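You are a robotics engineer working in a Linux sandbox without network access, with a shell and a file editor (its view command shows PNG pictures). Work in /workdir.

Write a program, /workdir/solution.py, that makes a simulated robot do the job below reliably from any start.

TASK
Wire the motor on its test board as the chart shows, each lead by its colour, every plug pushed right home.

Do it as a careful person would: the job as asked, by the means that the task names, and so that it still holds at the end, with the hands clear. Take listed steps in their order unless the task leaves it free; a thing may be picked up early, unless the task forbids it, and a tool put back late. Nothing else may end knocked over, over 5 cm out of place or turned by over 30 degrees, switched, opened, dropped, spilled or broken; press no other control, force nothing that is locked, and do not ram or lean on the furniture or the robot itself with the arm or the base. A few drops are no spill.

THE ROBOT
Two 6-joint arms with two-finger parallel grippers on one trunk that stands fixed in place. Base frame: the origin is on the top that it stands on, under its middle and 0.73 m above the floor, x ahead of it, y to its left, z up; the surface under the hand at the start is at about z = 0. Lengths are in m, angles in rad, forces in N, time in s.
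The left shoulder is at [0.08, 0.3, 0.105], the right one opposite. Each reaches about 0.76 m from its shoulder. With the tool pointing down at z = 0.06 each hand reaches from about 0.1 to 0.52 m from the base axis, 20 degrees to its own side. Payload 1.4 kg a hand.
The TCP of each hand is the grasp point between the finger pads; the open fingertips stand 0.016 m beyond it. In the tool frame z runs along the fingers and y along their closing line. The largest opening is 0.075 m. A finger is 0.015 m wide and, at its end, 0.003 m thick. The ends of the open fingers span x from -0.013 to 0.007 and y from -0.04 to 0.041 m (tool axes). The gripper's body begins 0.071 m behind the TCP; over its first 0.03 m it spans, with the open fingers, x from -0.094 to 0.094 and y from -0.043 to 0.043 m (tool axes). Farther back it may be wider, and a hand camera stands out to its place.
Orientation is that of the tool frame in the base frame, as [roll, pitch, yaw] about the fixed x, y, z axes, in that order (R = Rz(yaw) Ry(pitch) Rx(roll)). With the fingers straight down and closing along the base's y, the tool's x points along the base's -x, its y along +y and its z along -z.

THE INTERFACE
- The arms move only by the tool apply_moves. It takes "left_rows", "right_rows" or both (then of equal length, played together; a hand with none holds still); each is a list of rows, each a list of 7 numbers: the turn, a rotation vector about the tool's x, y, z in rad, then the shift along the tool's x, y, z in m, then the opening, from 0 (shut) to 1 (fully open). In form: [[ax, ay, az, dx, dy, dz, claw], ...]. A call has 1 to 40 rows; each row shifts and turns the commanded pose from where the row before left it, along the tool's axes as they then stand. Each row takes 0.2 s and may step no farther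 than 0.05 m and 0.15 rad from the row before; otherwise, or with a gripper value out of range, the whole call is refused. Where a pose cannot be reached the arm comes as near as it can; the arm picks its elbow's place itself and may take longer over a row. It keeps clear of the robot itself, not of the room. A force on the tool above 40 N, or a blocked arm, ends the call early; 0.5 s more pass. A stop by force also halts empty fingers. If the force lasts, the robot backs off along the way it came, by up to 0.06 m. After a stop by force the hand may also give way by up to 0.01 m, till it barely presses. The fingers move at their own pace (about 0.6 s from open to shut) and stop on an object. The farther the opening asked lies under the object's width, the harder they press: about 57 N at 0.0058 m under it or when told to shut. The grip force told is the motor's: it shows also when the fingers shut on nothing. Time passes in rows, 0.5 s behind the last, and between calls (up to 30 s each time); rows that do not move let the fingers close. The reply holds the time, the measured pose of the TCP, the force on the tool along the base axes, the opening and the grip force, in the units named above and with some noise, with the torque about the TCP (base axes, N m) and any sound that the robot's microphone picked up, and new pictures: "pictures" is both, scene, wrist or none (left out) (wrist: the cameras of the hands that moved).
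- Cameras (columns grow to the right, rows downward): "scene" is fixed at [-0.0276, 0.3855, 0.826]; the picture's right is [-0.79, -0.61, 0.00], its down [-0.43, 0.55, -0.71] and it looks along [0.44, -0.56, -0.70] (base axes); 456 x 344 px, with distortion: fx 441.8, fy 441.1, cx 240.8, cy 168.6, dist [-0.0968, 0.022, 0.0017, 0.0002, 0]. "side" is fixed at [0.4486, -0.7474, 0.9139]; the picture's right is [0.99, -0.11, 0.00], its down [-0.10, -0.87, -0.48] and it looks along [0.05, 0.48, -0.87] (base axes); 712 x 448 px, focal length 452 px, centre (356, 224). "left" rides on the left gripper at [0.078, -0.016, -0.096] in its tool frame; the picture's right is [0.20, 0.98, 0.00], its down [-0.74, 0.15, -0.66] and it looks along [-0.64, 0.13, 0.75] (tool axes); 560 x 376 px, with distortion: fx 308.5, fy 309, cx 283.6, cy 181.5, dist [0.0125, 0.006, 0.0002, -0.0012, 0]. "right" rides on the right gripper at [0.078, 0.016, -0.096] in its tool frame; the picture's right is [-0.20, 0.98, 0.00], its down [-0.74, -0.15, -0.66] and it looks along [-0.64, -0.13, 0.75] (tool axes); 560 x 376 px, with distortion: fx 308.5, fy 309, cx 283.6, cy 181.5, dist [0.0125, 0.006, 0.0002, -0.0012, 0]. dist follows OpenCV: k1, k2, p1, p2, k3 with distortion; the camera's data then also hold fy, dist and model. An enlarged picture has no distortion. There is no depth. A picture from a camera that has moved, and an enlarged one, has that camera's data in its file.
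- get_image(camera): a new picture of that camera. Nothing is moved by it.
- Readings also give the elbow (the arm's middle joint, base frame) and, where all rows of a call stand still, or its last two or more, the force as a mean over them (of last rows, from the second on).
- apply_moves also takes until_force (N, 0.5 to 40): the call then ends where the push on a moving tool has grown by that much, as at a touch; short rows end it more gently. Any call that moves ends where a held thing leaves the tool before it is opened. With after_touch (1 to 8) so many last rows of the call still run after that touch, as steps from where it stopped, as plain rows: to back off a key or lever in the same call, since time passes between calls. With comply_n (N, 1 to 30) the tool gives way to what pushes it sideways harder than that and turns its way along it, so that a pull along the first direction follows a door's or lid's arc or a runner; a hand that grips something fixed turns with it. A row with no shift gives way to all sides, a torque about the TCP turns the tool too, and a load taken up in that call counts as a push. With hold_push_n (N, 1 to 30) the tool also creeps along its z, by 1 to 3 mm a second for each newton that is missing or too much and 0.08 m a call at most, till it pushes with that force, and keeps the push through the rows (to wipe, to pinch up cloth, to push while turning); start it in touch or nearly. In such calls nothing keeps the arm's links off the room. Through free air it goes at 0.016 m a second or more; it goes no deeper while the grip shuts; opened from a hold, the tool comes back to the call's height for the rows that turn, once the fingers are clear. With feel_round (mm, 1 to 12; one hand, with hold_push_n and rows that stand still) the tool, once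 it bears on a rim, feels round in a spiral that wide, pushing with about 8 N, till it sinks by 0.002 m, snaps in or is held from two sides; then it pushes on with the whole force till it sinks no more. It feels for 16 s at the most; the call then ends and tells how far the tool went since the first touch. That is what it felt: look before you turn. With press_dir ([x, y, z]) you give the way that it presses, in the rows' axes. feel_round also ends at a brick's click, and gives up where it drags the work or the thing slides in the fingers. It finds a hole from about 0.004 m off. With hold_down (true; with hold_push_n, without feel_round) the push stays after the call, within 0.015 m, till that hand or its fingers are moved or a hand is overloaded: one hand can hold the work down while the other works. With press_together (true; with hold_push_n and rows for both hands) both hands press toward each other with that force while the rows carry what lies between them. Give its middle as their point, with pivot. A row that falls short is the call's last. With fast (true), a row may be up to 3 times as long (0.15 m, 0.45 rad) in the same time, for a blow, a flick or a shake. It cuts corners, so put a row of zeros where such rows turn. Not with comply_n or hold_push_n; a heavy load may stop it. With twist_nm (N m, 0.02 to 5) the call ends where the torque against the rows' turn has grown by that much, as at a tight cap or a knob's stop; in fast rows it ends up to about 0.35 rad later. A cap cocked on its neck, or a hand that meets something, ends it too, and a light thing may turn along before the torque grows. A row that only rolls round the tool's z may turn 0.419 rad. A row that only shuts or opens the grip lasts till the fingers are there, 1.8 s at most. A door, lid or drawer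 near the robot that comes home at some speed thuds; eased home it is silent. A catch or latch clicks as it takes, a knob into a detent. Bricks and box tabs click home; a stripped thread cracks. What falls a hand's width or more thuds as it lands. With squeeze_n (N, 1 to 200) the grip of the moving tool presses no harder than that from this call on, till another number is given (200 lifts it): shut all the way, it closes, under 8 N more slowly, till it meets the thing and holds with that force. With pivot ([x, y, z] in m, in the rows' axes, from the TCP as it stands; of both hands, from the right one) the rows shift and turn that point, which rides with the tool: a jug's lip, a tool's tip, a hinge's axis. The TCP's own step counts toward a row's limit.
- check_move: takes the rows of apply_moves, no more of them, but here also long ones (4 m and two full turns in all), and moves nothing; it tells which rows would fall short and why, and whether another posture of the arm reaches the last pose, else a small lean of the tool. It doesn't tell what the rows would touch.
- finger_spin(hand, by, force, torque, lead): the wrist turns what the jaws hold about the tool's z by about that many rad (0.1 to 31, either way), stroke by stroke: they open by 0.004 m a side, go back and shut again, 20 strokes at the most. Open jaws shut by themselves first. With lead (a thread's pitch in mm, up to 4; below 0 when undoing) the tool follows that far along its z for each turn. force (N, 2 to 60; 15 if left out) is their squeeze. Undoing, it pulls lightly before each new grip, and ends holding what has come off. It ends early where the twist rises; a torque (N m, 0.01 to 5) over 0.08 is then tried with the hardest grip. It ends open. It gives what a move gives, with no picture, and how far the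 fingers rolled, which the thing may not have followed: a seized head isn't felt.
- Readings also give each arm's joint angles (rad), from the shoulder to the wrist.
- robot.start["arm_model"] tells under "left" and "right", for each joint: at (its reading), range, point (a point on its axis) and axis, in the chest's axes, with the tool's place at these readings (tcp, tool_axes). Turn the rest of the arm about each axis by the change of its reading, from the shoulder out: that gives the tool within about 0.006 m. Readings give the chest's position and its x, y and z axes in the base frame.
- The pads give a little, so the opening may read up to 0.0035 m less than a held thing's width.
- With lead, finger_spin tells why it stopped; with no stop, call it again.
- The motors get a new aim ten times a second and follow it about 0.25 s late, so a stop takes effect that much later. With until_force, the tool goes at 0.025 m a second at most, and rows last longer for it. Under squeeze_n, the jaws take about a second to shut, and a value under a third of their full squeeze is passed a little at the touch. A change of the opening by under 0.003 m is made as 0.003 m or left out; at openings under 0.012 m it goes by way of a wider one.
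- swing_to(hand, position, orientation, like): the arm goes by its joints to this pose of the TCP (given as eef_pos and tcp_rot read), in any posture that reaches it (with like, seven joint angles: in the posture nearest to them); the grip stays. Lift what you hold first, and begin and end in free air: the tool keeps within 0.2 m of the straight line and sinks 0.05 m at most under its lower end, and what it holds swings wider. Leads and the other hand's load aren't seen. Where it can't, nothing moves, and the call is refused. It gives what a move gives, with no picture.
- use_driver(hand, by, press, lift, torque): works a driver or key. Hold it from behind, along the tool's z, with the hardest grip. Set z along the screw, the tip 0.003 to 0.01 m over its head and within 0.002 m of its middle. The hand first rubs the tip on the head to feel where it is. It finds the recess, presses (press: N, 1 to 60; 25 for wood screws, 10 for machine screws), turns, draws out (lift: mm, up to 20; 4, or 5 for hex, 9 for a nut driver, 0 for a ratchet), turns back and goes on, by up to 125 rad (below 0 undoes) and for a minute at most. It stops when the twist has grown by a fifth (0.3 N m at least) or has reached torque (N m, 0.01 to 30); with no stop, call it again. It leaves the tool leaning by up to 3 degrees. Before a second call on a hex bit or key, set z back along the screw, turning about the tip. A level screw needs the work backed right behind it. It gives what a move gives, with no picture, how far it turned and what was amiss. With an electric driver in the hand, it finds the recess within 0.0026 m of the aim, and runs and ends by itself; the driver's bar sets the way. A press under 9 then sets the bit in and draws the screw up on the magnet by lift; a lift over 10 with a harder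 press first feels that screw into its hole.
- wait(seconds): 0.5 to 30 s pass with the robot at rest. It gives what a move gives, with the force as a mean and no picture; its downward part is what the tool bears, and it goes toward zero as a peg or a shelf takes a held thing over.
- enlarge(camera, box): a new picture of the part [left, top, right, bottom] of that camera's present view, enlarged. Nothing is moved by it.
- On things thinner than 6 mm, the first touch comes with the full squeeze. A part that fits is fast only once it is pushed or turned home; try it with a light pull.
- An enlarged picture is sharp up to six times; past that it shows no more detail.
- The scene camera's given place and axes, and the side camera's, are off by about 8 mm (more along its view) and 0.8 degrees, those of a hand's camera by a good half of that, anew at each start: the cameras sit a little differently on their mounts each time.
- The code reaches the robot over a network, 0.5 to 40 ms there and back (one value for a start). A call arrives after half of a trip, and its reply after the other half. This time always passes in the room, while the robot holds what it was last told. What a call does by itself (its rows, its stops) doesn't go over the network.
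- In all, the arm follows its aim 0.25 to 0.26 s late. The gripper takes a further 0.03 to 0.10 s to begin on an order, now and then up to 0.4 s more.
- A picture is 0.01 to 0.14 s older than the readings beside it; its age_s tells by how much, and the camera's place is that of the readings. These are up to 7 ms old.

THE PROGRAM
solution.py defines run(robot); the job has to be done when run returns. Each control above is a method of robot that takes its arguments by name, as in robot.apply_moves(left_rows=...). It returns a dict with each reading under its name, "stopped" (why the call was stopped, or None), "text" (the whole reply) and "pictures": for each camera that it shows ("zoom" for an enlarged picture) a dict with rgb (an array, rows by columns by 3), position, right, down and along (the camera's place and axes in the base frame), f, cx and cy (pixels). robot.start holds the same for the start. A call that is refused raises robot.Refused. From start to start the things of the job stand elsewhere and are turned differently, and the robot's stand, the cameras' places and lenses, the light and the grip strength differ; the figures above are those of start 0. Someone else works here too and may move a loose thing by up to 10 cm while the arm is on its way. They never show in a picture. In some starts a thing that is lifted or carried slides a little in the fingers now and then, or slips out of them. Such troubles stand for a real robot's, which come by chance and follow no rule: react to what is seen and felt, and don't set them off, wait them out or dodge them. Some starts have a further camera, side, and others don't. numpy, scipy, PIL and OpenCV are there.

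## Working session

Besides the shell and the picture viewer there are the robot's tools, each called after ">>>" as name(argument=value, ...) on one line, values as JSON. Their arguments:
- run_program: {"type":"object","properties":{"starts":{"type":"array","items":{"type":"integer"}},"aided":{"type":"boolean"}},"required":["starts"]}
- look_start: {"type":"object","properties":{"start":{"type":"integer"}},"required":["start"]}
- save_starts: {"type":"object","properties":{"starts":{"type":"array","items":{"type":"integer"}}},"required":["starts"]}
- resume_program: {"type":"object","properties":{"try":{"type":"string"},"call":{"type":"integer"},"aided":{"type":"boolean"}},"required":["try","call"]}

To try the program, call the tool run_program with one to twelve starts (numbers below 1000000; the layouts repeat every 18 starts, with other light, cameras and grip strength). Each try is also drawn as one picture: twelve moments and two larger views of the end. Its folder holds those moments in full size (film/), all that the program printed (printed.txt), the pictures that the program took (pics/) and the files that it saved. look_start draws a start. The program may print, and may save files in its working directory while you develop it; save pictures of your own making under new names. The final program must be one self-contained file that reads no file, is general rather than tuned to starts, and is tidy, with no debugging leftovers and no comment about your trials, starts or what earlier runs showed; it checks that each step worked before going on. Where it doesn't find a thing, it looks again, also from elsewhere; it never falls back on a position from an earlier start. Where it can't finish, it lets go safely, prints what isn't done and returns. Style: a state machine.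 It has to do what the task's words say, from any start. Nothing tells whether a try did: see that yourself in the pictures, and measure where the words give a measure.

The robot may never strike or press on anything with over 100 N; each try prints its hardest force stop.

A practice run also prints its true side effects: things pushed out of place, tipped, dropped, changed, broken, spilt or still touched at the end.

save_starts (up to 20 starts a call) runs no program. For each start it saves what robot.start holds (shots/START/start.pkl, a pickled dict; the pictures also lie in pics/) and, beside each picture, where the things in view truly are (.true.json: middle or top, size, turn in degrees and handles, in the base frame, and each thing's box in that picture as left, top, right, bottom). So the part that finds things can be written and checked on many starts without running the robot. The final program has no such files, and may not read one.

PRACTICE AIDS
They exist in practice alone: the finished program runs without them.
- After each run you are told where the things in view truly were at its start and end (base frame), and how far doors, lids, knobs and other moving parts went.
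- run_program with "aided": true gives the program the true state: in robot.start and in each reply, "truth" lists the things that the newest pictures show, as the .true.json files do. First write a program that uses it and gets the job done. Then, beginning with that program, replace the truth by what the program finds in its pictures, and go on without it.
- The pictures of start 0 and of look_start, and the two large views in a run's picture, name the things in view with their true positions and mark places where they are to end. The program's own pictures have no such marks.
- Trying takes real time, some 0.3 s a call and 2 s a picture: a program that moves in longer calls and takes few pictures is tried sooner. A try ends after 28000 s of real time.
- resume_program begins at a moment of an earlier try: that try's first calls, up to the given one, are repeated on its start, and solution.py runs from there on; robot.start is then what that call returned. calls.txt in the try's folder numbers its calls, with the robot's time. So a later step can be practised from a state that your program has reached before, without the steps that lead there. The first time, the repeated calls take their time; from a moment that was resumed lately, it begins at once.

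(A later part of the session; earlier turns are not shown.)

```bash
cd /workdir; cat s/g_plugs.py s/h_plans.py
```

```text
# --------------------------------------------------------------- the plugs
# The plug's side, from the pin's tip to the cable: how far back, and the radius there.
PROFILE = np.array([(0, 1), (2.5, 1.9), (16.8, 1.9), (16.8, 5.5), (17.3, 6), (44.7, 6), (46.8, 4.5), (46.8, 3.8), (54.8, 2.6)]) / 1000
PIN_RADIUS, PIN_LENGTH, BODY_RADIUS, MIDDLE = .002, .0168, .006, .0315


def spots(along, across, outline=0):
    return np.array([(a, b, 0, outline) for a in along for b in across]) / 1000


# What a plug looks like: whether gold or its own colour is meant, marks as plug_points takes them, and a weight.
LOOSE_PATTERN = [(False, spots([20, 24, 28, 32, 36, 40, 43], [-4, 0, 4]), 1.), (False, spots([50, 53, 57, 61], [0]), .4),
                 (True, spots([3, 6, 9], [0]), .4), (False, spots([21, 28, 35, 42], [-8.5, 8.5]), -.6),
                 (False, spots([12, 14], [-4.5, 4.5], 4.5), -.6), (False, spots([51, 55], [-5.5, 5.5], -3), -.4)]
HELD_PATTERN = [(False, spots([20, 23, 26, 32], [-4.5, 0, 4.5]), 1.), (True, spots([-3, -6], [0]), -.7), (True, spots([2, 5, 8], [0]), .3),
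                (False, spots([17.5], [-3, 3], 4), .4), (False, spots([15], [-4, 4], 4.5), -.5), (False, spots([20, 23, 26], [-7.5, 7.5]), -.5)]


class Plug:
    """A plug by its pin's tip and its direction toward that tip."""

    def __init__(self, tip, axis, score=0.):
        self.tip, self.axis, self.score = np.asarray(tip, float), unit(axis), score

    def at(self, back):
        return self.tip - np.multiply.outer(back, self.axis)

    def moved(self, T):
        return Plug(ap(T, self.tip), self.axis @ T[:3, :3].T, self.score)


def plug_points(tip, axis, marks):
    """Points of plugs seen from the origin. A mark is: back from the tip, across the view, toward the camera, toward the tip's outline."""
    across = unit(np.cross(axis, tip))[..., None, :]
    tip, axis = tip[..., None, :], axis[..., None, :]
    middle = tip - marks[:, :1] * axis
    away = np.sign((middle * axis).sum(-1, keepdims=True))
    return middle + marks[:, 1:2] * across + (marks[:, 2:3] + away * marks[:, 3:]) * np.cross(axis, across)


def plug_edges(profile=PROFILE):
    """Marks on the plug's outline and ridges, each with a second one a little way along its edge."""
    tip, nose, root, front, shoulder, taper, rear, cone, end = profile
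    pairs = []
    for a, b, count in ((nose, root, 5), (shoulder, taper, 14), (cone, end, 4)):
        pairs += [[(*(a + (t + dt) * (b - a)) * [1, side], 0, 0) for dt in (0, .02)] for t in np.linspace(.12, .85, count) for side in (-1, 1)]
    for (s, r), angles in ((front, (35, 45, 55, 62, 118, 125, 135, 145)), (tip, (60, 75, 90, 105, 120))):
        pairs += [[(s, r * np.cos(a), 0, r * np.sin(a)) for a in rad([b, b + 3])] for b in angles]
    for (s, r), angles in ((taper, range(45, 136, 15)), (rear, range(45, 136, 15)), (end, (65, 90, 115))):
        pairs += [[(s, r * np.cos(a), r * np.sin(a), 0) for a in rad([b, b + 3])] for b in angles]
    return np.swapaxes(pairs, 0, 1)


def colour_maps(rgb, colour, blur):
    return [cv2.GaussianBlur(likeness(rgb, name), (0, 0), blur) for name in (colour, 'gold')]


def match_plugs(view, maps, guesses, pattern):
    """How well the colours of a picture bear out each of many plugs, given in the camera's axes."""
    tips, axes = np.reshape(guesses.tip, (-1, 3)), np.reshape(guesses.axis, (-1, 3))
    return sum(weight * np.nan_to_num(view.sample(view.project(plug_points(tips, axes, marks)), maps[int(gold)])).mean(1)
               for gold, marks, weight in pattern)


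def find_loose(view, colour, supports, screens):
    """Plugs of a colour that seem to lie level on the table or the `supports` and not behind the `screens`; the best first."""
    maps, eye = colour_maps(view.rgb, colour, .7), view.T[:3, 3]
    depth = cv2.distanceTransform((maps[0] > .5).astype(np.uint8), cv2.DIST_L2, 5)
    rows, columns = np.nonzero((depth >= 2.5) & (depth > ndi.maximum_filter(depth, 5) - .7))
    if not len(rows):
        return []
    rays = view.rays(np.c_[columns, rows])
    girth = depth[rows, columns] / view.f[0] * eye[2] / np.maximum(-rays[:, 2], 1e-3) * (rays @ view.T[:3, 2]) ** 1.5 / BODY_RADIUS
    rays = rays[(girth > .55) & (girth < 2.5) & (rays[:, 2] < -.2)]
    rays = rays[::1 + len(rays) // 500]
    hits = cast(eye, rays, np.r_[supports, screens])
    middles = (hits + rays * BODY_RADIUS / rays[:, 2:])[(distances(screens, hits) > .002) & (np.linalg.norm(hits - eye, axis=1) < .7)]
    if not len(middles):
        return []

    def match(middles, yaws):
        middles, yaws = np.repeat(middles, len(yaws), 0), np.tile(yaws, len(middles))
        axes = np.c_[np.cos(yaws), np.sin(yaws), 0 * yaws]
        guesses = Plug(middles + MIDDLE * axes, axes)
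        guesses.score = match_plugs(view, maps, guesses.moved(inv(view.T)), LOOSE_PATTERN)
        return guesses

    rough, plugs = match(middles, rad(np.arange(0, 360, 10))), []
    free = rough.score > .7
    while free.any() and len(plugs) < 5:
        i = np.argmax(rough.score * free)
        middle = rough.at(MIDDLE)[i]
        near = grid(-.006, .0061, -.002, .0021, .001, 0).reshape(-1, 3) @ rotv(UP * bearing(rough.axis[i])).T
        fine = match(middle + near, bearing(rough.axis[i]) + rad(np.arange(-8, 9, 2)))
        best = fine.score > fine.score.max() - .02
        plugs.append(Plug(fine.tip[best].mean(0), fine.axis[best].mean(0), fine.score.max()))
        free &= np.linalg.norm(np.cross(rough.at(MIDDLE) - middle, rough.axis[i]), axis=1) + \
            np.maximum(np.abs((rough.at(MIDDLE) - middle) @ rough.axis[i]) - .025, 0) > .008
    return sorted(plugs, key=lambda plug: -plug.score)


def trace_plug(view, images, plug, marks, reach):
    """Near each mark the edge that the images share: its pixel, its normal and how distinct it is."""
    uv, beside = (view.project(plug_points(plug.tip, plug.axis, m)) for m in marks)
    normal = unit(beside - uv) @ [[0, 1], [-1, 0]]
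    offsets = np.arange(-reach - 2, reach + 2, .5)
    slopes = [np.nan_to_num(np.linalg.norm(np.gradient(view.sample(uv[:, None] + normal[:, None] * offsets[:, None], image), axis=1), axis=2))
              for image in images]
    slope = np.sum(slopes, 0)
    shared = np.sqrt(np.minimum(slopes, .3)).mean(0) * (1 - .4 * (offsets / reach) ** 2) * (slope == ndi.maximum_filter1d(slope, 5, axis=1))
    near = shared[:, 3:-3].argmax(1)[:, None] + np.arange(7)
    mass = np.take_along_axis(slope, near, 1) ** 3 + 1e-12
    return uv + normal * ((mass * offsets[near]).sum(1) / mass.sum(1))[:, None], normal, ramp(shared.max(1), .15, .35)


def slide_plug(view, images, plug, marks):
    """The plug moved along its axis to where the images show the most of its edges."""
    tips = plug.at(np.arange(-.006, .006, .0002))
    uv, beside = (view.project(plug_points(tips, plug.axis + 0 * tips, m)) for m in marks)
    step = 1.5 * unit(beside - uv) @ [[0, 1], [-1, 0]]
    slopes = [np.linalg.norm(view.sample(uv + step, image) - view.sample(uv - step, image), axis=2) for image in images]
    return Plug(tips[np.sqrt(np.minimum(np.nan_to_num(slopes), 1.5)).mean((0, 2)).argmax()], plug.axis)


def fit_plug(view, images, plug, marks, penalty):
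    """Fit a plug, in the camera's axes, to the edges of the images. Its score is the share of the marks that agree."""
    for k, reach in enumerate(view.f[0] / np.linalg.norm(plug.tip) * np.array([.003, .002, .0013, .0008, .0005])):
        if k == 1:
            plug = slide_plug(view, images, plug, marks)
        found, normal, weight = trace_plug(view, images, plug, marks, reach)

        def misses(x):
            guess = Plug(plug.tip + x[:3], plug.axis + x[3:])
            off = ((view.project(plug_points(guess.tip, guess.axis, marks[0])) - found) * normal).sum(1) / (.13 * reach)
            return np.r_[weight * np.sign(off) * np.sqrt(np.log1p(off ** 2)), penalty(guess), x[3:] @ plug.axis / .01]

        fit = least_squares(misses, np.zeros(6), x_scale=[.001] * 3 + [.02] * 3, method='lm', ftol=1e-3)
        plug = Plug(plug.tip + fit.x[:3], plug.axis + fit.x[3:])
    off = ((view.project(plug_points(plug.tip, plug.axis, marks[0])) - found) * normal).sum(1)
    plug.score = np.mean(weight / (1 + (off / .6) ** 2)) - .01 * np.sum(np.square(penalty(plug)))
    return plug


def edge_image(view):
    return np.sqrt(cv2.GaussianBlur(view.whole, (0, 0), .7) + 4)


def fit_loose(view, rough):
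    """A loose plug's full pose from its outline in an enlarged picture."""
    def penalty(plug):
        plug = plug.moved(view.T)
        off = np.array([(plug.at(MIDDLE) - rough.at(MIDDLE))[2] / .003, plug.axis[2] / .06])
        return np.r_[1.5 * np.sign(off) * np.sqrt(np.log1p(off ** 2)), np.cross(plug.axis, rough.axis)[2] / .2]

    image, middle, fits = np.sqrt(cv2.GaussianBlur(view.rgb, (0, 0), .7) + 4), rough.at(MIDDLE), []
    ray = unit(middle - view.T[:3, 3])
    for pitch, nearer in ((0, 0), (0, .012), (.3, .006), (-.3, .006)):
        axis = unit(rough.axis + pitch * UP)
        start = Plug(middle - nearer * ray + MIDDLE * axis, axis)
        fits.append(fit_plug(view, [image], start.moved(inv(view.T)), plug_edges(), penalty).moved(view.T))
    return max(fits, key=lambda plug: plug.score)


def fit_standing(view, colour, home):
    """How far a plug stands out of its socket, where it would be `home`, and how well the picture bears that out."""
    home, marks = home.moved(inv(view.T)), plug_edges()
    image = np.sqrt(cv2.GaussianBlur(view.rgb, (0, 0), .7) + 4)

    def penalty(plug):
        return np.r_[np.cross(plug.tip - home.tip, home.axis) / .0003, np.cross(plug.axis, home.axis) / .008]

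    plug = max((fit_plug(view, [image], Plug(home.at(out), home.axis), marks[:, marks[0, :, 0] > PIN_LENGTH - 1e-4], penalty)
                for out in (0, .004, .01)), key=lambda plug: plug.score)
    tint = match_plugs(view, colour_maps(view.rgb, colour, 2), plug, LOOSE_PATTERN[:1])[0]
    return (home.tip - plug.tip) @ home.axis, plug.score * ramp(tint, .2, .5)


GRIP_POINT = np.array([-.003, 0, .01])


def grip_angle(plug):
    """How far a held plug is turned from the fingers' line toward the camera."""
    return np.arctan2(plug.axis[0], plug.axis[2])


def find_held(views, mount, colour, starts=(), angles=range(5, 51, 5)):
    """The plug between the fingers, in the tool's axes, from views of one and the same part of the camera's picture."""
    images = [edge_image(view) for view in views]
    maps = np.mean([colour_maps(view.whole, colour, 2) for view in views], 0)
    ahead, y, off = np.reshape(np.meshgrid(np.arange(.024, .05, .001), np.linspace(-.002, .002, 7), np.linspace(-.006, .004, 3)), (3, -1, 1))

    def penalty(plug):
        plug = plug.moved(mount)
        return [plug.at(.035)[1] / .0015, plug.axis[1] / .025, (np.cross(plug.tip - GRIP_POINT, plug.axis)[1] - .002) / .005,
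                (grip_angle(plug) - rad(27)) / rad(20)]

    starts = [plug.moved(inv(mount)) for plug in starts]
    for angle in rad(angles):
        axis = np.array([np.sin(angle), 0, np.cos(angle)])
        guesses = Plug(GRIP_POINT + ahead * axis + y * [0, 1, 0] + off * np.cross([0, 1, 0], axis), axis + 0 * y).moved(inv(mount))
        starts.append(Plug(guesses.tip[match_plugs(views[0], maps, guesses, HELD_PATTERN).argmax()], guesses.axis[0]))
    fits, marks = [], plug_edges()
    for plug in starts:
        P = ap(mount, plug_points(plug.tip, plug.axis, marks[0]))
        covered = (np.abs(marks[0, :, 1]) > .0052) & (P[:, 2] < FINGERTIP[2] + .005) & (P[:, 0] < .012)
        plug = fit_plug(views[0], images, plug, marks[:, ~covered], penalty)
        plug.score *= ramp(match_plugs(views[0], maps, plug, HELD_PATTERN[:2])[0], .2, .5)
        fits.append(plug.moved(mount))
    return max(fits, key=lambda plug: plug.score)


# ------------------------------------------------------------------- plans
GRIP_BACK, LEAD_REACH = .037, .3
OPEN_TO_LOOK, OPEN_TO_PASS = .045, .028
WORK_ANGLE, UPRIGHT_ANGLE = rad(16), rad(10)


def held_plug(angle, ahead=GRIP_BACK):
    axis = np.array([np.sin(angle), 0, np.cos(angle)])
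    return Plug(GRIP_POINT + ahead * axis, axis)


def plug_balls(plug):
    return np.c_[plug.at(np.array([.003, .023, .033, .043])), [.003, .007, .007, .007]]


def plug_solid(plug):
    middle = plug.at(MIDDLE)
    return solid(flat(*middle[:2], bearing(plug.axis)), (-.02, .028, 0, 0), middle[2] + .004, rounding=.005)


def camera_pose(arm, target, side, tilt, distance):
    """The tool's pose that has `target` in the picture a little above the fingertips."""
    R = attitude(side, tilt)
    return frame(R, target - R @ (distance * unit([-.4, 0, .92]) + arm.mount[:3, 3]))


def in_sight(eye, target, solids):
    return distances(solids, target + np.linspace(.04, .9, 40)[:, None] * (eye - target)).min() > 0


def vantage(arm, target, solids, used=(), distance=.28):
    """Joint angles from which the hand's camera sees `target`, away from the eyes already `used`; None if there are none."""
    options = []
    for turn in np.arange(-1.5, 1.6, .3):
        for tilt in np.arange(-.1, .9, .1):
            for far in distance * np.array([.75, 1, 1.3, 1.7]):
                T = camera_pose(arm, target, bearing(arm.base - target) + turn, tilt, far)
                eye = ap(T, arm.mount[:3, 3])
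                apart = min([np.linalg.norm(eye - other) for other in used] + [.15])
                options.append((tilt + .15 * abs(turn) + 4 * abs(far - distance) - 8 * apart, T, eye))
    for _, T, eye in sorted(options, key=lambda option: option[0]):
        q = arm.reach(T, .06)
        if q is not None and T[2, 3] > .09 and arm.room(q, solids, OPEN_TO_LOOK) > .025 and in_sight(eye, target, solids):
            return q
    return None


class Grasp:
    """A way to take a lying plug: its pin toward the camera (+1) or away (-1), and the tool's skew, roll and tilt."""

    def __init__(self, way, skew, roll, tilt):
        self.way, self.skew, self.roll, self.tilt = way, rad(skew), rad(roll), rad(tilt)
        self.cost = 1.5 * abs(roll) + .7 * abs(tilt - (0 if way > 0 else 20)) + 1.2 * abs(skew) + 8 * (way < 0)
        self.firm = abs(roll) <= 15 and abs(skew) <= 12 and abs(tilt) <= 35
        self.gap = OPEN_TO_PASS + .03 * abs(self.skew)

    def pose(self, plug):
        along = bearing(plug.axis) + self.skew
        R = rotv(heading(along) * self.roll) @ attitude(along + np.pi * (self.way < 0), self.tilt)
        return frame(R, plug.at(GRIP_BACK) - R @ GRIP_POINT)


GRASPS = sorted((Grasp(way, skew, roll, tilt) for way in (1, -1) for skew in range(-36, 37, 12) for roll in range(-40, 41, 5)
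                 for tilt in range(-35, 46, 5)), key=lambda grasp: (not grasp.firm, grasp.cost))


def plan_grasp(arm, plug, solids):
    """The best way for this arm to take a lying plug, or None."""
    on_top = plug.at(GRIP_BACK)[2] > .02
    need = -.003 if on_top else .003
    for grasp in GRASPS:
        T = grasp.pose(plug)
        q = arm.reach(T, .05)
        if q is not None and arm.reach(shifted(T, -.03 * T[:3, 2])) is not None and arm.room(q, solids, grasp.gap, -.02) > need:
            return grasp
    return None


class Rearing:
    """Turning a held plug about its tip, which rests in a `corner` that lies ahead along `toward`.

    The plug's lean from the vertical goes from `lean` to UPRIGHT_ANGLE, the tool's tilt from `tilt` to `last_tilt`."""

    def __init__(self, corner, toward, held, steepest):
        angle = grip_angle(held)
        self.corner, self.toward, self.way = corner, toward, np.sign(angle - WORK_ANGLE)
        self.length = (held.tip - GRIP_POINT) @ held.axis - PIN_RADIUS
        self.last_tilt = WORK_ANGLE - self.way * UPRIGHT_ANGLE
        self.lean = min(abs(angle - self.last_tilt), steepest)
        self.tilt = angle - self.way * self.lean

    def pose(self, lean, tilt):
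        R = attitude(bearing(self.way * self.toward), tilt)
        return frame(R, self.corner + self.length * (UP * np.cos(lean) - self.toward * np.sin(lean)) - R @ GRIP_POINT)

    def poses(self):
        return [self.pose(lean, self.tilt) for lean in (self.lean, min(self.lean, rad(35)))] + [self.pose(UPRIGHT_ANGLE, self.last_tilt)]


def plan_rearing(arm, held, B, solids, near):
    """The best place at the foot of the board's plate, close to `near`, for rearing the held plug; or None."""
    x0, x1, y0, y1 = np.array(PLATE) + PIN_RADIUS * np.array([-1, 1, -1, 1])
    sites = [(x, y, turn) for x, turn in ((x0, 0), (x1, np.pi)) for y in np.arange(y0 + .022, y1 - .04, .015)]
    sites += [(x, y0, np.pi / 2) for x in np.arange(x0 + .022, x1 - .02, .015)]
    options = []
    for x, y, turn in sites:
        for skew in rad([0, -15, 15]):
            for steepest in rad([68, 76, 84]):
                rearing = Rearing(ap(B, [x, y, PIN_RADIUS]), B[:3, :3] @ heading(turn + skew), held, steepest)
                options.append((np.linalg.norm(rearing.corner - .05 * rearing.toward - near) + .25 * abs(skew) + .3 * steepest, rearing))
    best = (np.inf, None)
    for cost, rearing in sorted(options, key=lambda option: option[0]):
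        if cost > best[0]:
            break
        way = [arm.reach(T, .06) for T in rearing.poses()]
        if all(q is not None for q in way):
            room = min(arm.room(q, solids, floor=-.01, laden=False) for q in way)
            if room > .002:
                best = min(best, (cost + 10 * max(.008 - room, 0), rearing), key=lambda option: option[0])
    return best[1]


def plugging_pose(held, hole, up, side):
    """The tool's pose that has the held plug along `up` with its tip at `hole`, and the camera toward the bearing `side`."""
    R = attitude(side, grip_angle(held))
    R = rotv(np.cross(R @ held.axis, -up)) @ R
    return frame(R, hole - R @ held.tip)


def plan_plugging(arm, held, hole, solids):
    """The bearing of the camera for putting the held plug into a socket; None if the plug is held too much askew."""
    best = (np.inf, None)
    for turn in rad(np.arange(-100, 101, 10)):
        side = bearing(arm.base - hole) + turn
        way = [arm.reach(plugging_pose(held, hole + height * UP, UP, side), .07) for height in (.02, -PIN_LENGTH)]
        if all(q is not None for q in way):
            bend = arm.bend(way[1], held.tip, -28 * UP)
            balls, count = arm.balls(way[1] + bend, 0)
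            room = min(arm.room(way[1], solids, OPEN_TO_PASS, laden=False), arm.own_room(balls[:count]))
            cost = abs(turn) + 100 * max(.012 - room, 0) + 2 * np.linalg.norm(bend[3:])
            if room > .001 and cost < best[0] and (Q_LOW < way[1] + bend).all() and (way[1] + bend < Q_HIGH).all():
                best = (cost, side)
    return best[1]
```

```bash
cd /workdir; sed -n 1,300p s/i_job.py
```

```text
# ------------------------------------------------------------------ the job
ORDER = ('brown', 'blue', 'green', 'red', 'white')
HOIST, ROUND, ROUNDS = .54, 8, 3
IN_HAND = np.array([.012, 0, .022])
AROUND = [(.27, .03, 0), (.3, .22, 0), (.27, -.16, 0), (.06, -.22, 0), (-.3, -.08, 0), (-.3, .14, 0), (0, 0, 0), (-.47, .05, 0), (.46, .05, 0)]


class Job:
    """The state machine. Each state is a method that returns the next one, or raises Trouble."""

    def __init__(self, robot):
        self.robot = robot
        self.arms = [Arm(robot, hand) for hand in ('left', 'right')]
        self.arm = self.worker = self.B = self.C = self.wiring = self.held = self.anchor = self.landed = None
        self.calibrated, self.views, self.seated, self.eyes = [], [], {}, []
        self.loose, self.tries = {colour: [] for colour in COLOURS}, dict.fromkeys(COLOURS, 0)
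        self.setbacks = self.inspections = 0
        self.fixtures = [post(np.eye(4), (.02, 0), .032, 1.), post(np.eye(4), (.02, 0), .05, .03)]
        self.fixtures += [cube(picture['position'], .07) for name, picture in robot.start['pictures'].items() if name in ('scene', 'side')]

    # ---- what stands in the room
    def other(self):
        return self.arms[self.arm is self.arms[0]]

    def standing(self, height):
        return [post(self.B, SOCKETS[name], BODY_RADIUS, height) for name in self.seated if name != self.socket]

    def solids(self, wires=.09):
        """All that the moving arm must keep clear of; seated plugs count up to the height `wires`."""
        other = self.other()
        chart = [solid(self.B, (-.28, .28, .125, .45), .28)] if self.C is None else chart_solids(self.C)
        limbs = [cube(ball[:3], ball[3]) for ball in other.balls(other.q, FULL_GAP)[0][::-2]]
        return np.array(self.fixtures + [post(np.eye(4), other.base, .07, .17)] + board_solids(self.B) + chart + limbs + self.standing(wires))

    def clutter(self):
        """The solids together with the loose plugs."""
        return np.array([*self.solids(), *(plug_solid(plug) for plugs in self.loose.values() for plug in plugs)])

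    def hole(self, name):
        return ap(self.B, [*SOCKETS[name], TOP])

    def ends(self, colour):
        """A lead's sockets, the one nearer to the board's edge first."""
        return sorted(self.wiring[colour], key=lambda name: -abs(SOCKETS[name][0]))

    # ---- moving
    def travel(self, q, floor=.02, pace=1., rest=3):
        if q is None:
            raise Trouble('a place is out of reach')
        leash = (self.anchor, LEAD_REACH) if self.held and self.anchor is not None else None
        self.arm.follow(self.arm.route(q, self.solids(.12), floor=floor, leash=leash), pace=pace, rest=rest)

    def shift(self, by, pace=.5, rest=3):
        self.arm.follow(self.arm.line(shifted(self.arm.T, by)), pace=pace, rest=rest)

    def over(self, at, height):
        """Joint angles that have the hand over a place, leaning no more than it must."""
        out = (at - self.arm.base) * [1, 1, 0]
        at = self.arm.base + unit(out) * np.clip(np.linalg.norm(out), .2 + .2 * height, .62 - .2 * height) + height * UP
        return self.arm.lean(frame(attitude(bearing(-out), 0), at))

    def hold(self, plug):
        self.held = plug
        self.arm.load = np.zeros((0, 4)) if plug is None else plug_balls(plug)

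    def grips(self):
        return self.arm.gap == 0 and .008 < self.arm.span < .0135

    def let_go(self):
        self.arm.grip(OPEN_TO_PASS)
        self.hold(None)
        self.shift(.05 * unit(3 * UP - self.arm.T[:3, 2]))

    def park(self):
        q = np.array([self.arm.q[0], -.55, .35, 1., 0, 0])
        self.travel(q, rest=0)
        self.travel(np.r_[np.sign(self.arm.base[1]) * .6, q[1:]])

    def use(self, arm):
        """Make this the moving arm, after the other one has been put out of its way."""
        if arm is not self.arm:
            self.arm = self.arms[arm is self.arms[0]]
            self.park()
            self.arm = arm
        if arm not in self.calibrated:
            self.calibrate()

    # ---- seeing
    def calibrate(self):
        """Look at the board from many sides, and learn from that how the arm's readings err."""
        arm, start, rng, sights, views = self.arm, self.B, np.random.default_rng(0), [], []
        arm.gap = FULL_GAP
        while len(sights) < 8:
            if len(views) > 24:
                raise Trouble('the board is not seen well enough')
            solids, wary, options = self.solids(.16), len(sights) < 2, []
            for _ in range(600):
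                target = ap(self.B, [rng.uniform(-.1, .12), rng.uniform(-.1, -.03), TOP])
                q = arm.reach(camera_pose(arm, target, bearing(arm.base - target) + rng.uniform(-1.7, 1.7), rng.uniform(0, .7),
                                          rng.uniform(.28 if wary else .19, .42)), .1)
                if q is not None and arm.room(q, solids, floor=.08) > (.03 if wary else .02):
                    novelty = min([np.linalg.norm((q - read) * [2, 1, 1, 1, 2, 1]) for read, _ in views] + [9])
                    options.append((novelty - .4 * np.linalg.norm(q - arm.q), q))
            if not options:
                raise Trouble('no place to look at the board from')
            arm.follow(arm.route(max(options, key=lambda option: option[0])[1], solids, .03 if wary else .015, .06), rest=4)
            view = arm.look()
            views.append((arm.read, view))
            CB = match_discs(view, inv(view.T) @ self.B, .06 if len(sights) < 3 else .025)
            if CB is not None:
                CB, covariance, rims = fit_edges(view, CB, .01)
                if (rims > .6).sum() >= 3:
                    sights.append((arm.read, view, CB, covariance))
                    self.B, misfit, tips = calibrate(arm, sights, start, .002 if self.calibrated else .015)
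        P('cal', arm.hand, len(views), round(misfit, 2), tips, deg(arm.offset), self.B[:2, 3], deg(bearing(self.B[:, 0])))  #D
        for read, view in views:
            view.T = arm.pose(read + arm.error(read + arm.offset)) @ arm.mount
            self.views.append(view)
        if self.calibrated:
            self.B = start
        self.calibrated.append(arm)

    def survey(self):
        """Bring the places of the loose plugs up to date from a new picture; returns those of the lead in work that it shows."""
        view, seen = self.arm.look(), {}
        supports, screens = np.array(board_solids(self.B)), np.array(chart_solids(self.C)[:1] + self.standing(.09))
        for colour, known in self.loose.items():
            count = sum(name not in self.seated for name in self.wiring[colour])
            seen[colour] = [plug for plug in find_loose(view, colour, supports, screens) if plug.score > 1.2][:count] if count else []
            hidden = [plug for plug in known if np.isnan(view.sample(view.pixels(plug.at(np.array([[0, MIDDLE]]))))).any()
                      and all(np.linalg.norm(plug.tip - other.tip) > .015 for other in seen[colour])]
            self.loose[colour] = (seen[colour] + hidden)[:count]
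        import sys; keep(sys._getframe(1).f_code.co_name.replace('refine', 'near'), self, loose={c: [(p.tip, p.axis, p.score) for p in ps] for c, ps in seen.items()})  #D
        return seen[self.colour]

    def refine(self):
        """Find the plug that is to be picked again, now from close by; None if it is not seen."""
        plug = min(self.survey(), key=lambda other: np.linalg.norm(other.at(MIDDLE) - self.plug.at(MIDDLE)), default=None)
        if plug is None:
            return None
        fit = fit_loose(self.arm.look(ap(inv(self.arm.T), plug.at(MIDDLE))), plug)
        P('  lying', (plug.at(MIDDLE) - self.plug.at(MIDDLE)) * 1000, round(deg(wrap(bearing(plug.axis) - bearing(self.plug.axis)))), round(plug.score, 2), 'fit', (fit.at(MIDDLE) - plug.at(MIDDLE)) * 1000, deg([wrap(bearing(fit.axis) - bearing(plug.axis)), fit.axis[2]]), round(fit.score, 2))  #D
        keep('lying', self, rough=(plug.tip, plug.axis), fit=(fit.tip, fit.axis))  #D
        return fit if fit.score > .45 and np.linalg.norm(fit.at(MIDDLE) - plug.at(MIDDLE)) < .025 else plug

    def look_in_hand(self):
        if not self.grips():
            raise Trouble('the plug is gone from the fingers')
        return self.arm.look(IN_HAND, .1)

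    def measure_held(self, *views):
        """Find the plug between the fingers; the views since it last moved there count together."""
        mount = self.arm.mount
        plug = find_held(views, mount, self.colour, [self.held])
        P('  held', plug.tip * 1000, deg([grip_angle(plug), plug.axis[1]]), round(plug.score, 2)); keep('held', self, held=(plug.tip, plug.axis), before=(self.held.tip, self.held.axis), views=[slim(v) for v in views[:-1]])  #D
        joint = self.held_views and find_held([*self.held_views[:2], *views], mount, self.colour, [self.held], [])
        if joint: P('  joint', joint.tip * 1000, deg([grip_angle(joint), joint.axis[1]]), round(joint.score, 2))  #D
        if joint and joint.score > plug.score - .06:
            plug, self.held_views = joint, [*self.held_views, *views]
        else:
            self.held_views = list(views)
        if plug.score < .38:
            raise Trouble('the plug in the hand is not seen')
        self.hold(plug)

    def board_here(self, least=.9):
        """The board's pose as the hand's camera has it now, and how much of each socket's rim is seen."""
        view = self.arm.look()
        CB, _, rims = fit_edges(view, inv(view.T) @ self.B, .004)
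        if (rims > .6).sum() < 2:
            moved = match_discs(view, inv(view.T) @ self.B, .02)
            if moved is not None:
                CB, _, rims = max((CB, _, rims), fit_edges(view, moved, .004), key=lambda fit: fit[2].sum())
        keep('board', self, CB=CB)  #D
        if rims[rims > .25].sum() < least:
            raise Trouble('the sockets are not seen')
        P('  board', (ap(view.T @ CB, [*SOCKETS[self.socket], TOP]) - self.hole(self.socket)) * 1000, deg(logr((view.T @ CB @ inv(self.B))[:3, :3])), ' '.join(f'{r * 10:.0f}' for r in rims))  #D
        return view.T @ CB, dict(zip(SOCKETS, rims))

    def standing_out(self, board, name):
        """How far the plug in a socket stands out of it; None if that is not to be seen from here."""
        home = Plug(ap(board, [*SOCKETS[name], TOP - PIN_LENGTH]), -board[:3, 2])
        out, score = fit_standing(self.arm.look(ap(inv(self.arm.T), home.at(MIDDLE))), self.seated[name], home)
        P('  out', name, round(out * 1000, 1), round(score, 2)); keep('seated', self, home=(home.tip, home.axis), fit=(home.at(out), home.axis), name=name)  #D
        return out if score > .45 else None

    # ---- the states: getting ready
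    def find_board(self):
        self.socket = None
        score, self.B = search_board(View(self.robot.start['pictures']['scene']))
        self.worker = min(self.arms, key=lambda arm: np.linalg.norm(arm.base - self.B[:3, 3]))
        self.use(self.worker)
        return self.read_chart

    def read_chart(self):
        score, C = search_chart(self.views, self.B)
        self.wiring = read_chart(self.views, C)
        P('chart', round(score, 2), ap(C, [0, .0965, 0]), deg(bearing(C[:, 0])), self.wiring)  #D
        if self.wiring is None:
            raise Trouble('the chart is not read')
        self.C = C
        return self.choose

    def choose(self):
        """Take up the next open socket; a lead that has had many tries waits till the others have had theirs."""
        todo = [(colour, name) for colour in ORDER for name in self.ends(colour)
                if name not in self.seated and self.tries[colour] < ROUND * ROUNDS]
        if not todo:
            return self.inspect
        colour, socket = min(todo, key=lambda item: self.tries[item[0]] // ROUND)
        if socket != self.socket:
            self.setbacks, self.eyes = 0, []
        self.colour, self.socket = colour, socket
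        self.tries[colour] += 1
        self.anchor = next((self.hole(name) + .04 * UP for name in self.wiring[colour] if name in self.seated), None)
        return self.seek

    # ---- the states: fetching a plug
    def seek(self):
        """Look for a loose plug of the lead: where it was last, then all round the board."""
        self.use(self.worker)
        arm, places = self.arm, [plug.at(MIDDLE) for plug in self.loose[self.colour][:1]]
        arm.gap = .015
        around = [at for at in ap(self.B, AROUND) if self.anchor is None or np.linalg.norm(at - self.anchor) < .45]
        for place in places + sorted(around, key=lambda at: np.linalg.norm(at - (places + around)[0])):
            q = vantage(arm, place, self.solids(.16), self.eyes[-8:])
            if q is not None:
                self.travel(q, floor=.06)
                self.eyes.append(arm.eye)
                if self.survey():
                    return self.plan
        raise Trouble(f'no loose {self.colour} plug is seen')

    def elbow_room(self, plug):
        """From the place where a plug is gripped to the nearest other loose plug's axis."""
        others = [other.at(np.linspace(0, .055, 12)) for plugs in self.loose.values() for other in plugs
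                  if np.linalg.norm(other.at(MIDDLE) - plug.at(MIDDLE)) > .008]
        return np.linalg.norm((np.reshape(others, (-1, 3)) - plug.at(GRIP_BACK))[:, :2], axis=1).min(initial=1)

    def plan(self):
        """Settle which plug is taken, by which arm and how."""
        options = []
        for arm in (self.worker, self.other()):
            solids = self.solids() if arm is self.worker else np.array(board_solids(self.B) + chart_solids(self.C) + self.standing(.09))
            for plug in self.loose[self.colour]:
                grasp = plan_grasp(arm, plug, solids)
                if grasp:
                    crowding = np.interp(self.elbow_room(plug), [.012, .028], [40, 0])
                    options.append((grasp.cost + 100 * (not grasp.firm) + 110 * (arm is not self.worker) + crowding, arm, plug, grasp))
            if any(option[3].firm for option in options):
                break
        if not options:
            raise Trouble(f'the {self.colour} plug is out of reach')
        _, arm, self.plug, self.grasp = min(options, key=lambda option: option[0])
        P('  plan', arm.hand, ap(inv(self.B), self.plug.at(MIDDLE)), round(deg(bearing(self.B[:3, :3].T @ self.plug.axis))), round(self.plug.score, 2), self.grasp.way, deg([self.grasp.skew, self.grasp.roll, self.grasp.tilt]))  #D
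        self.use(arm)
        return self.approach

    def approach(self):
        """Go over the plug, till a look from there finds it where it was thought to be."""
        arm = self.arm
        for _ in range(3):
            T = self.grasp.pose(self.plug)
            arm.gap = OPEN_TO_LOOK
            self.travel(arm.lean(shifted(T, -.065 * T[:3, 2])))
            before, plug = self.plug, self.refine()
            grasp = plug and plan_grasp(arm, plug, self.solids())
            if not grasp:
                break
            self.plug, self.grasp = plug, grasp
            change = inv(T) @ grasp.pose(plug)
            if np.linalg.norm(change[:3, 3]) < .02 and np.linalg.norm(logr(change[:3, :3])) < rad(25):
                return self.pick
        raise Trouble('the plug is not where it was')

    def pick(self):
        arm, grasp = self.arm, self.grasp
        T = grasp.pose(self.plug)
        arm.follow(arm.line(shifted(T, -.028 * T[:3, 2])), pace=.6, rest=3)
        plug = self.refine()
        if plug is None or np.linalg.norm(plug.tip - self.plug.tip) > .015:
            raise Trouble('the plug is not where it was')
        T = grasp.pose(plug)
        arm.gap = np.clip(self.elbow_room(plug) - .003, grasp.gap - .01, grasp.gap)
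        arm.settle(shifted(T, -.014 * T[:3, 2]), GRIP_POINT, .0015, upright=.5)
        arm.follow(arm.line(shifted(T, -.002 * UP), step=.005), push=-2 * UP, pace=.3)
        P('  gap', arm.gap)  #D
        arm.grip(0)
        lying = plug.moved(inv(arm.T))
        P('  grip', arm.span, lying.at(GRIP_BACK) * 1000, round(deg(grip_angle(lying))))  #D
        self.shift(.035 * UP)
        film(self); arm.look(np.array([0, 0, .01]), .12); keep('picked', self)  #D
        if not self.grips():
            raise Trouble('the grip missed the plug')
        self.hold(held_plug(grip_angle(lying), np.clip((lying.tip - GRIP_POINT) @ lying.axis, .03, .044)))
        self.plug, self.upright = plug, False
        self.loose[self.colour] = [other for other in self.loose[self.colour] if np.linalg.norm(other.tip - plug.tip) > .01][:self.anchor is None]
        if self.anchor is None and self.landed != self.colour:
```

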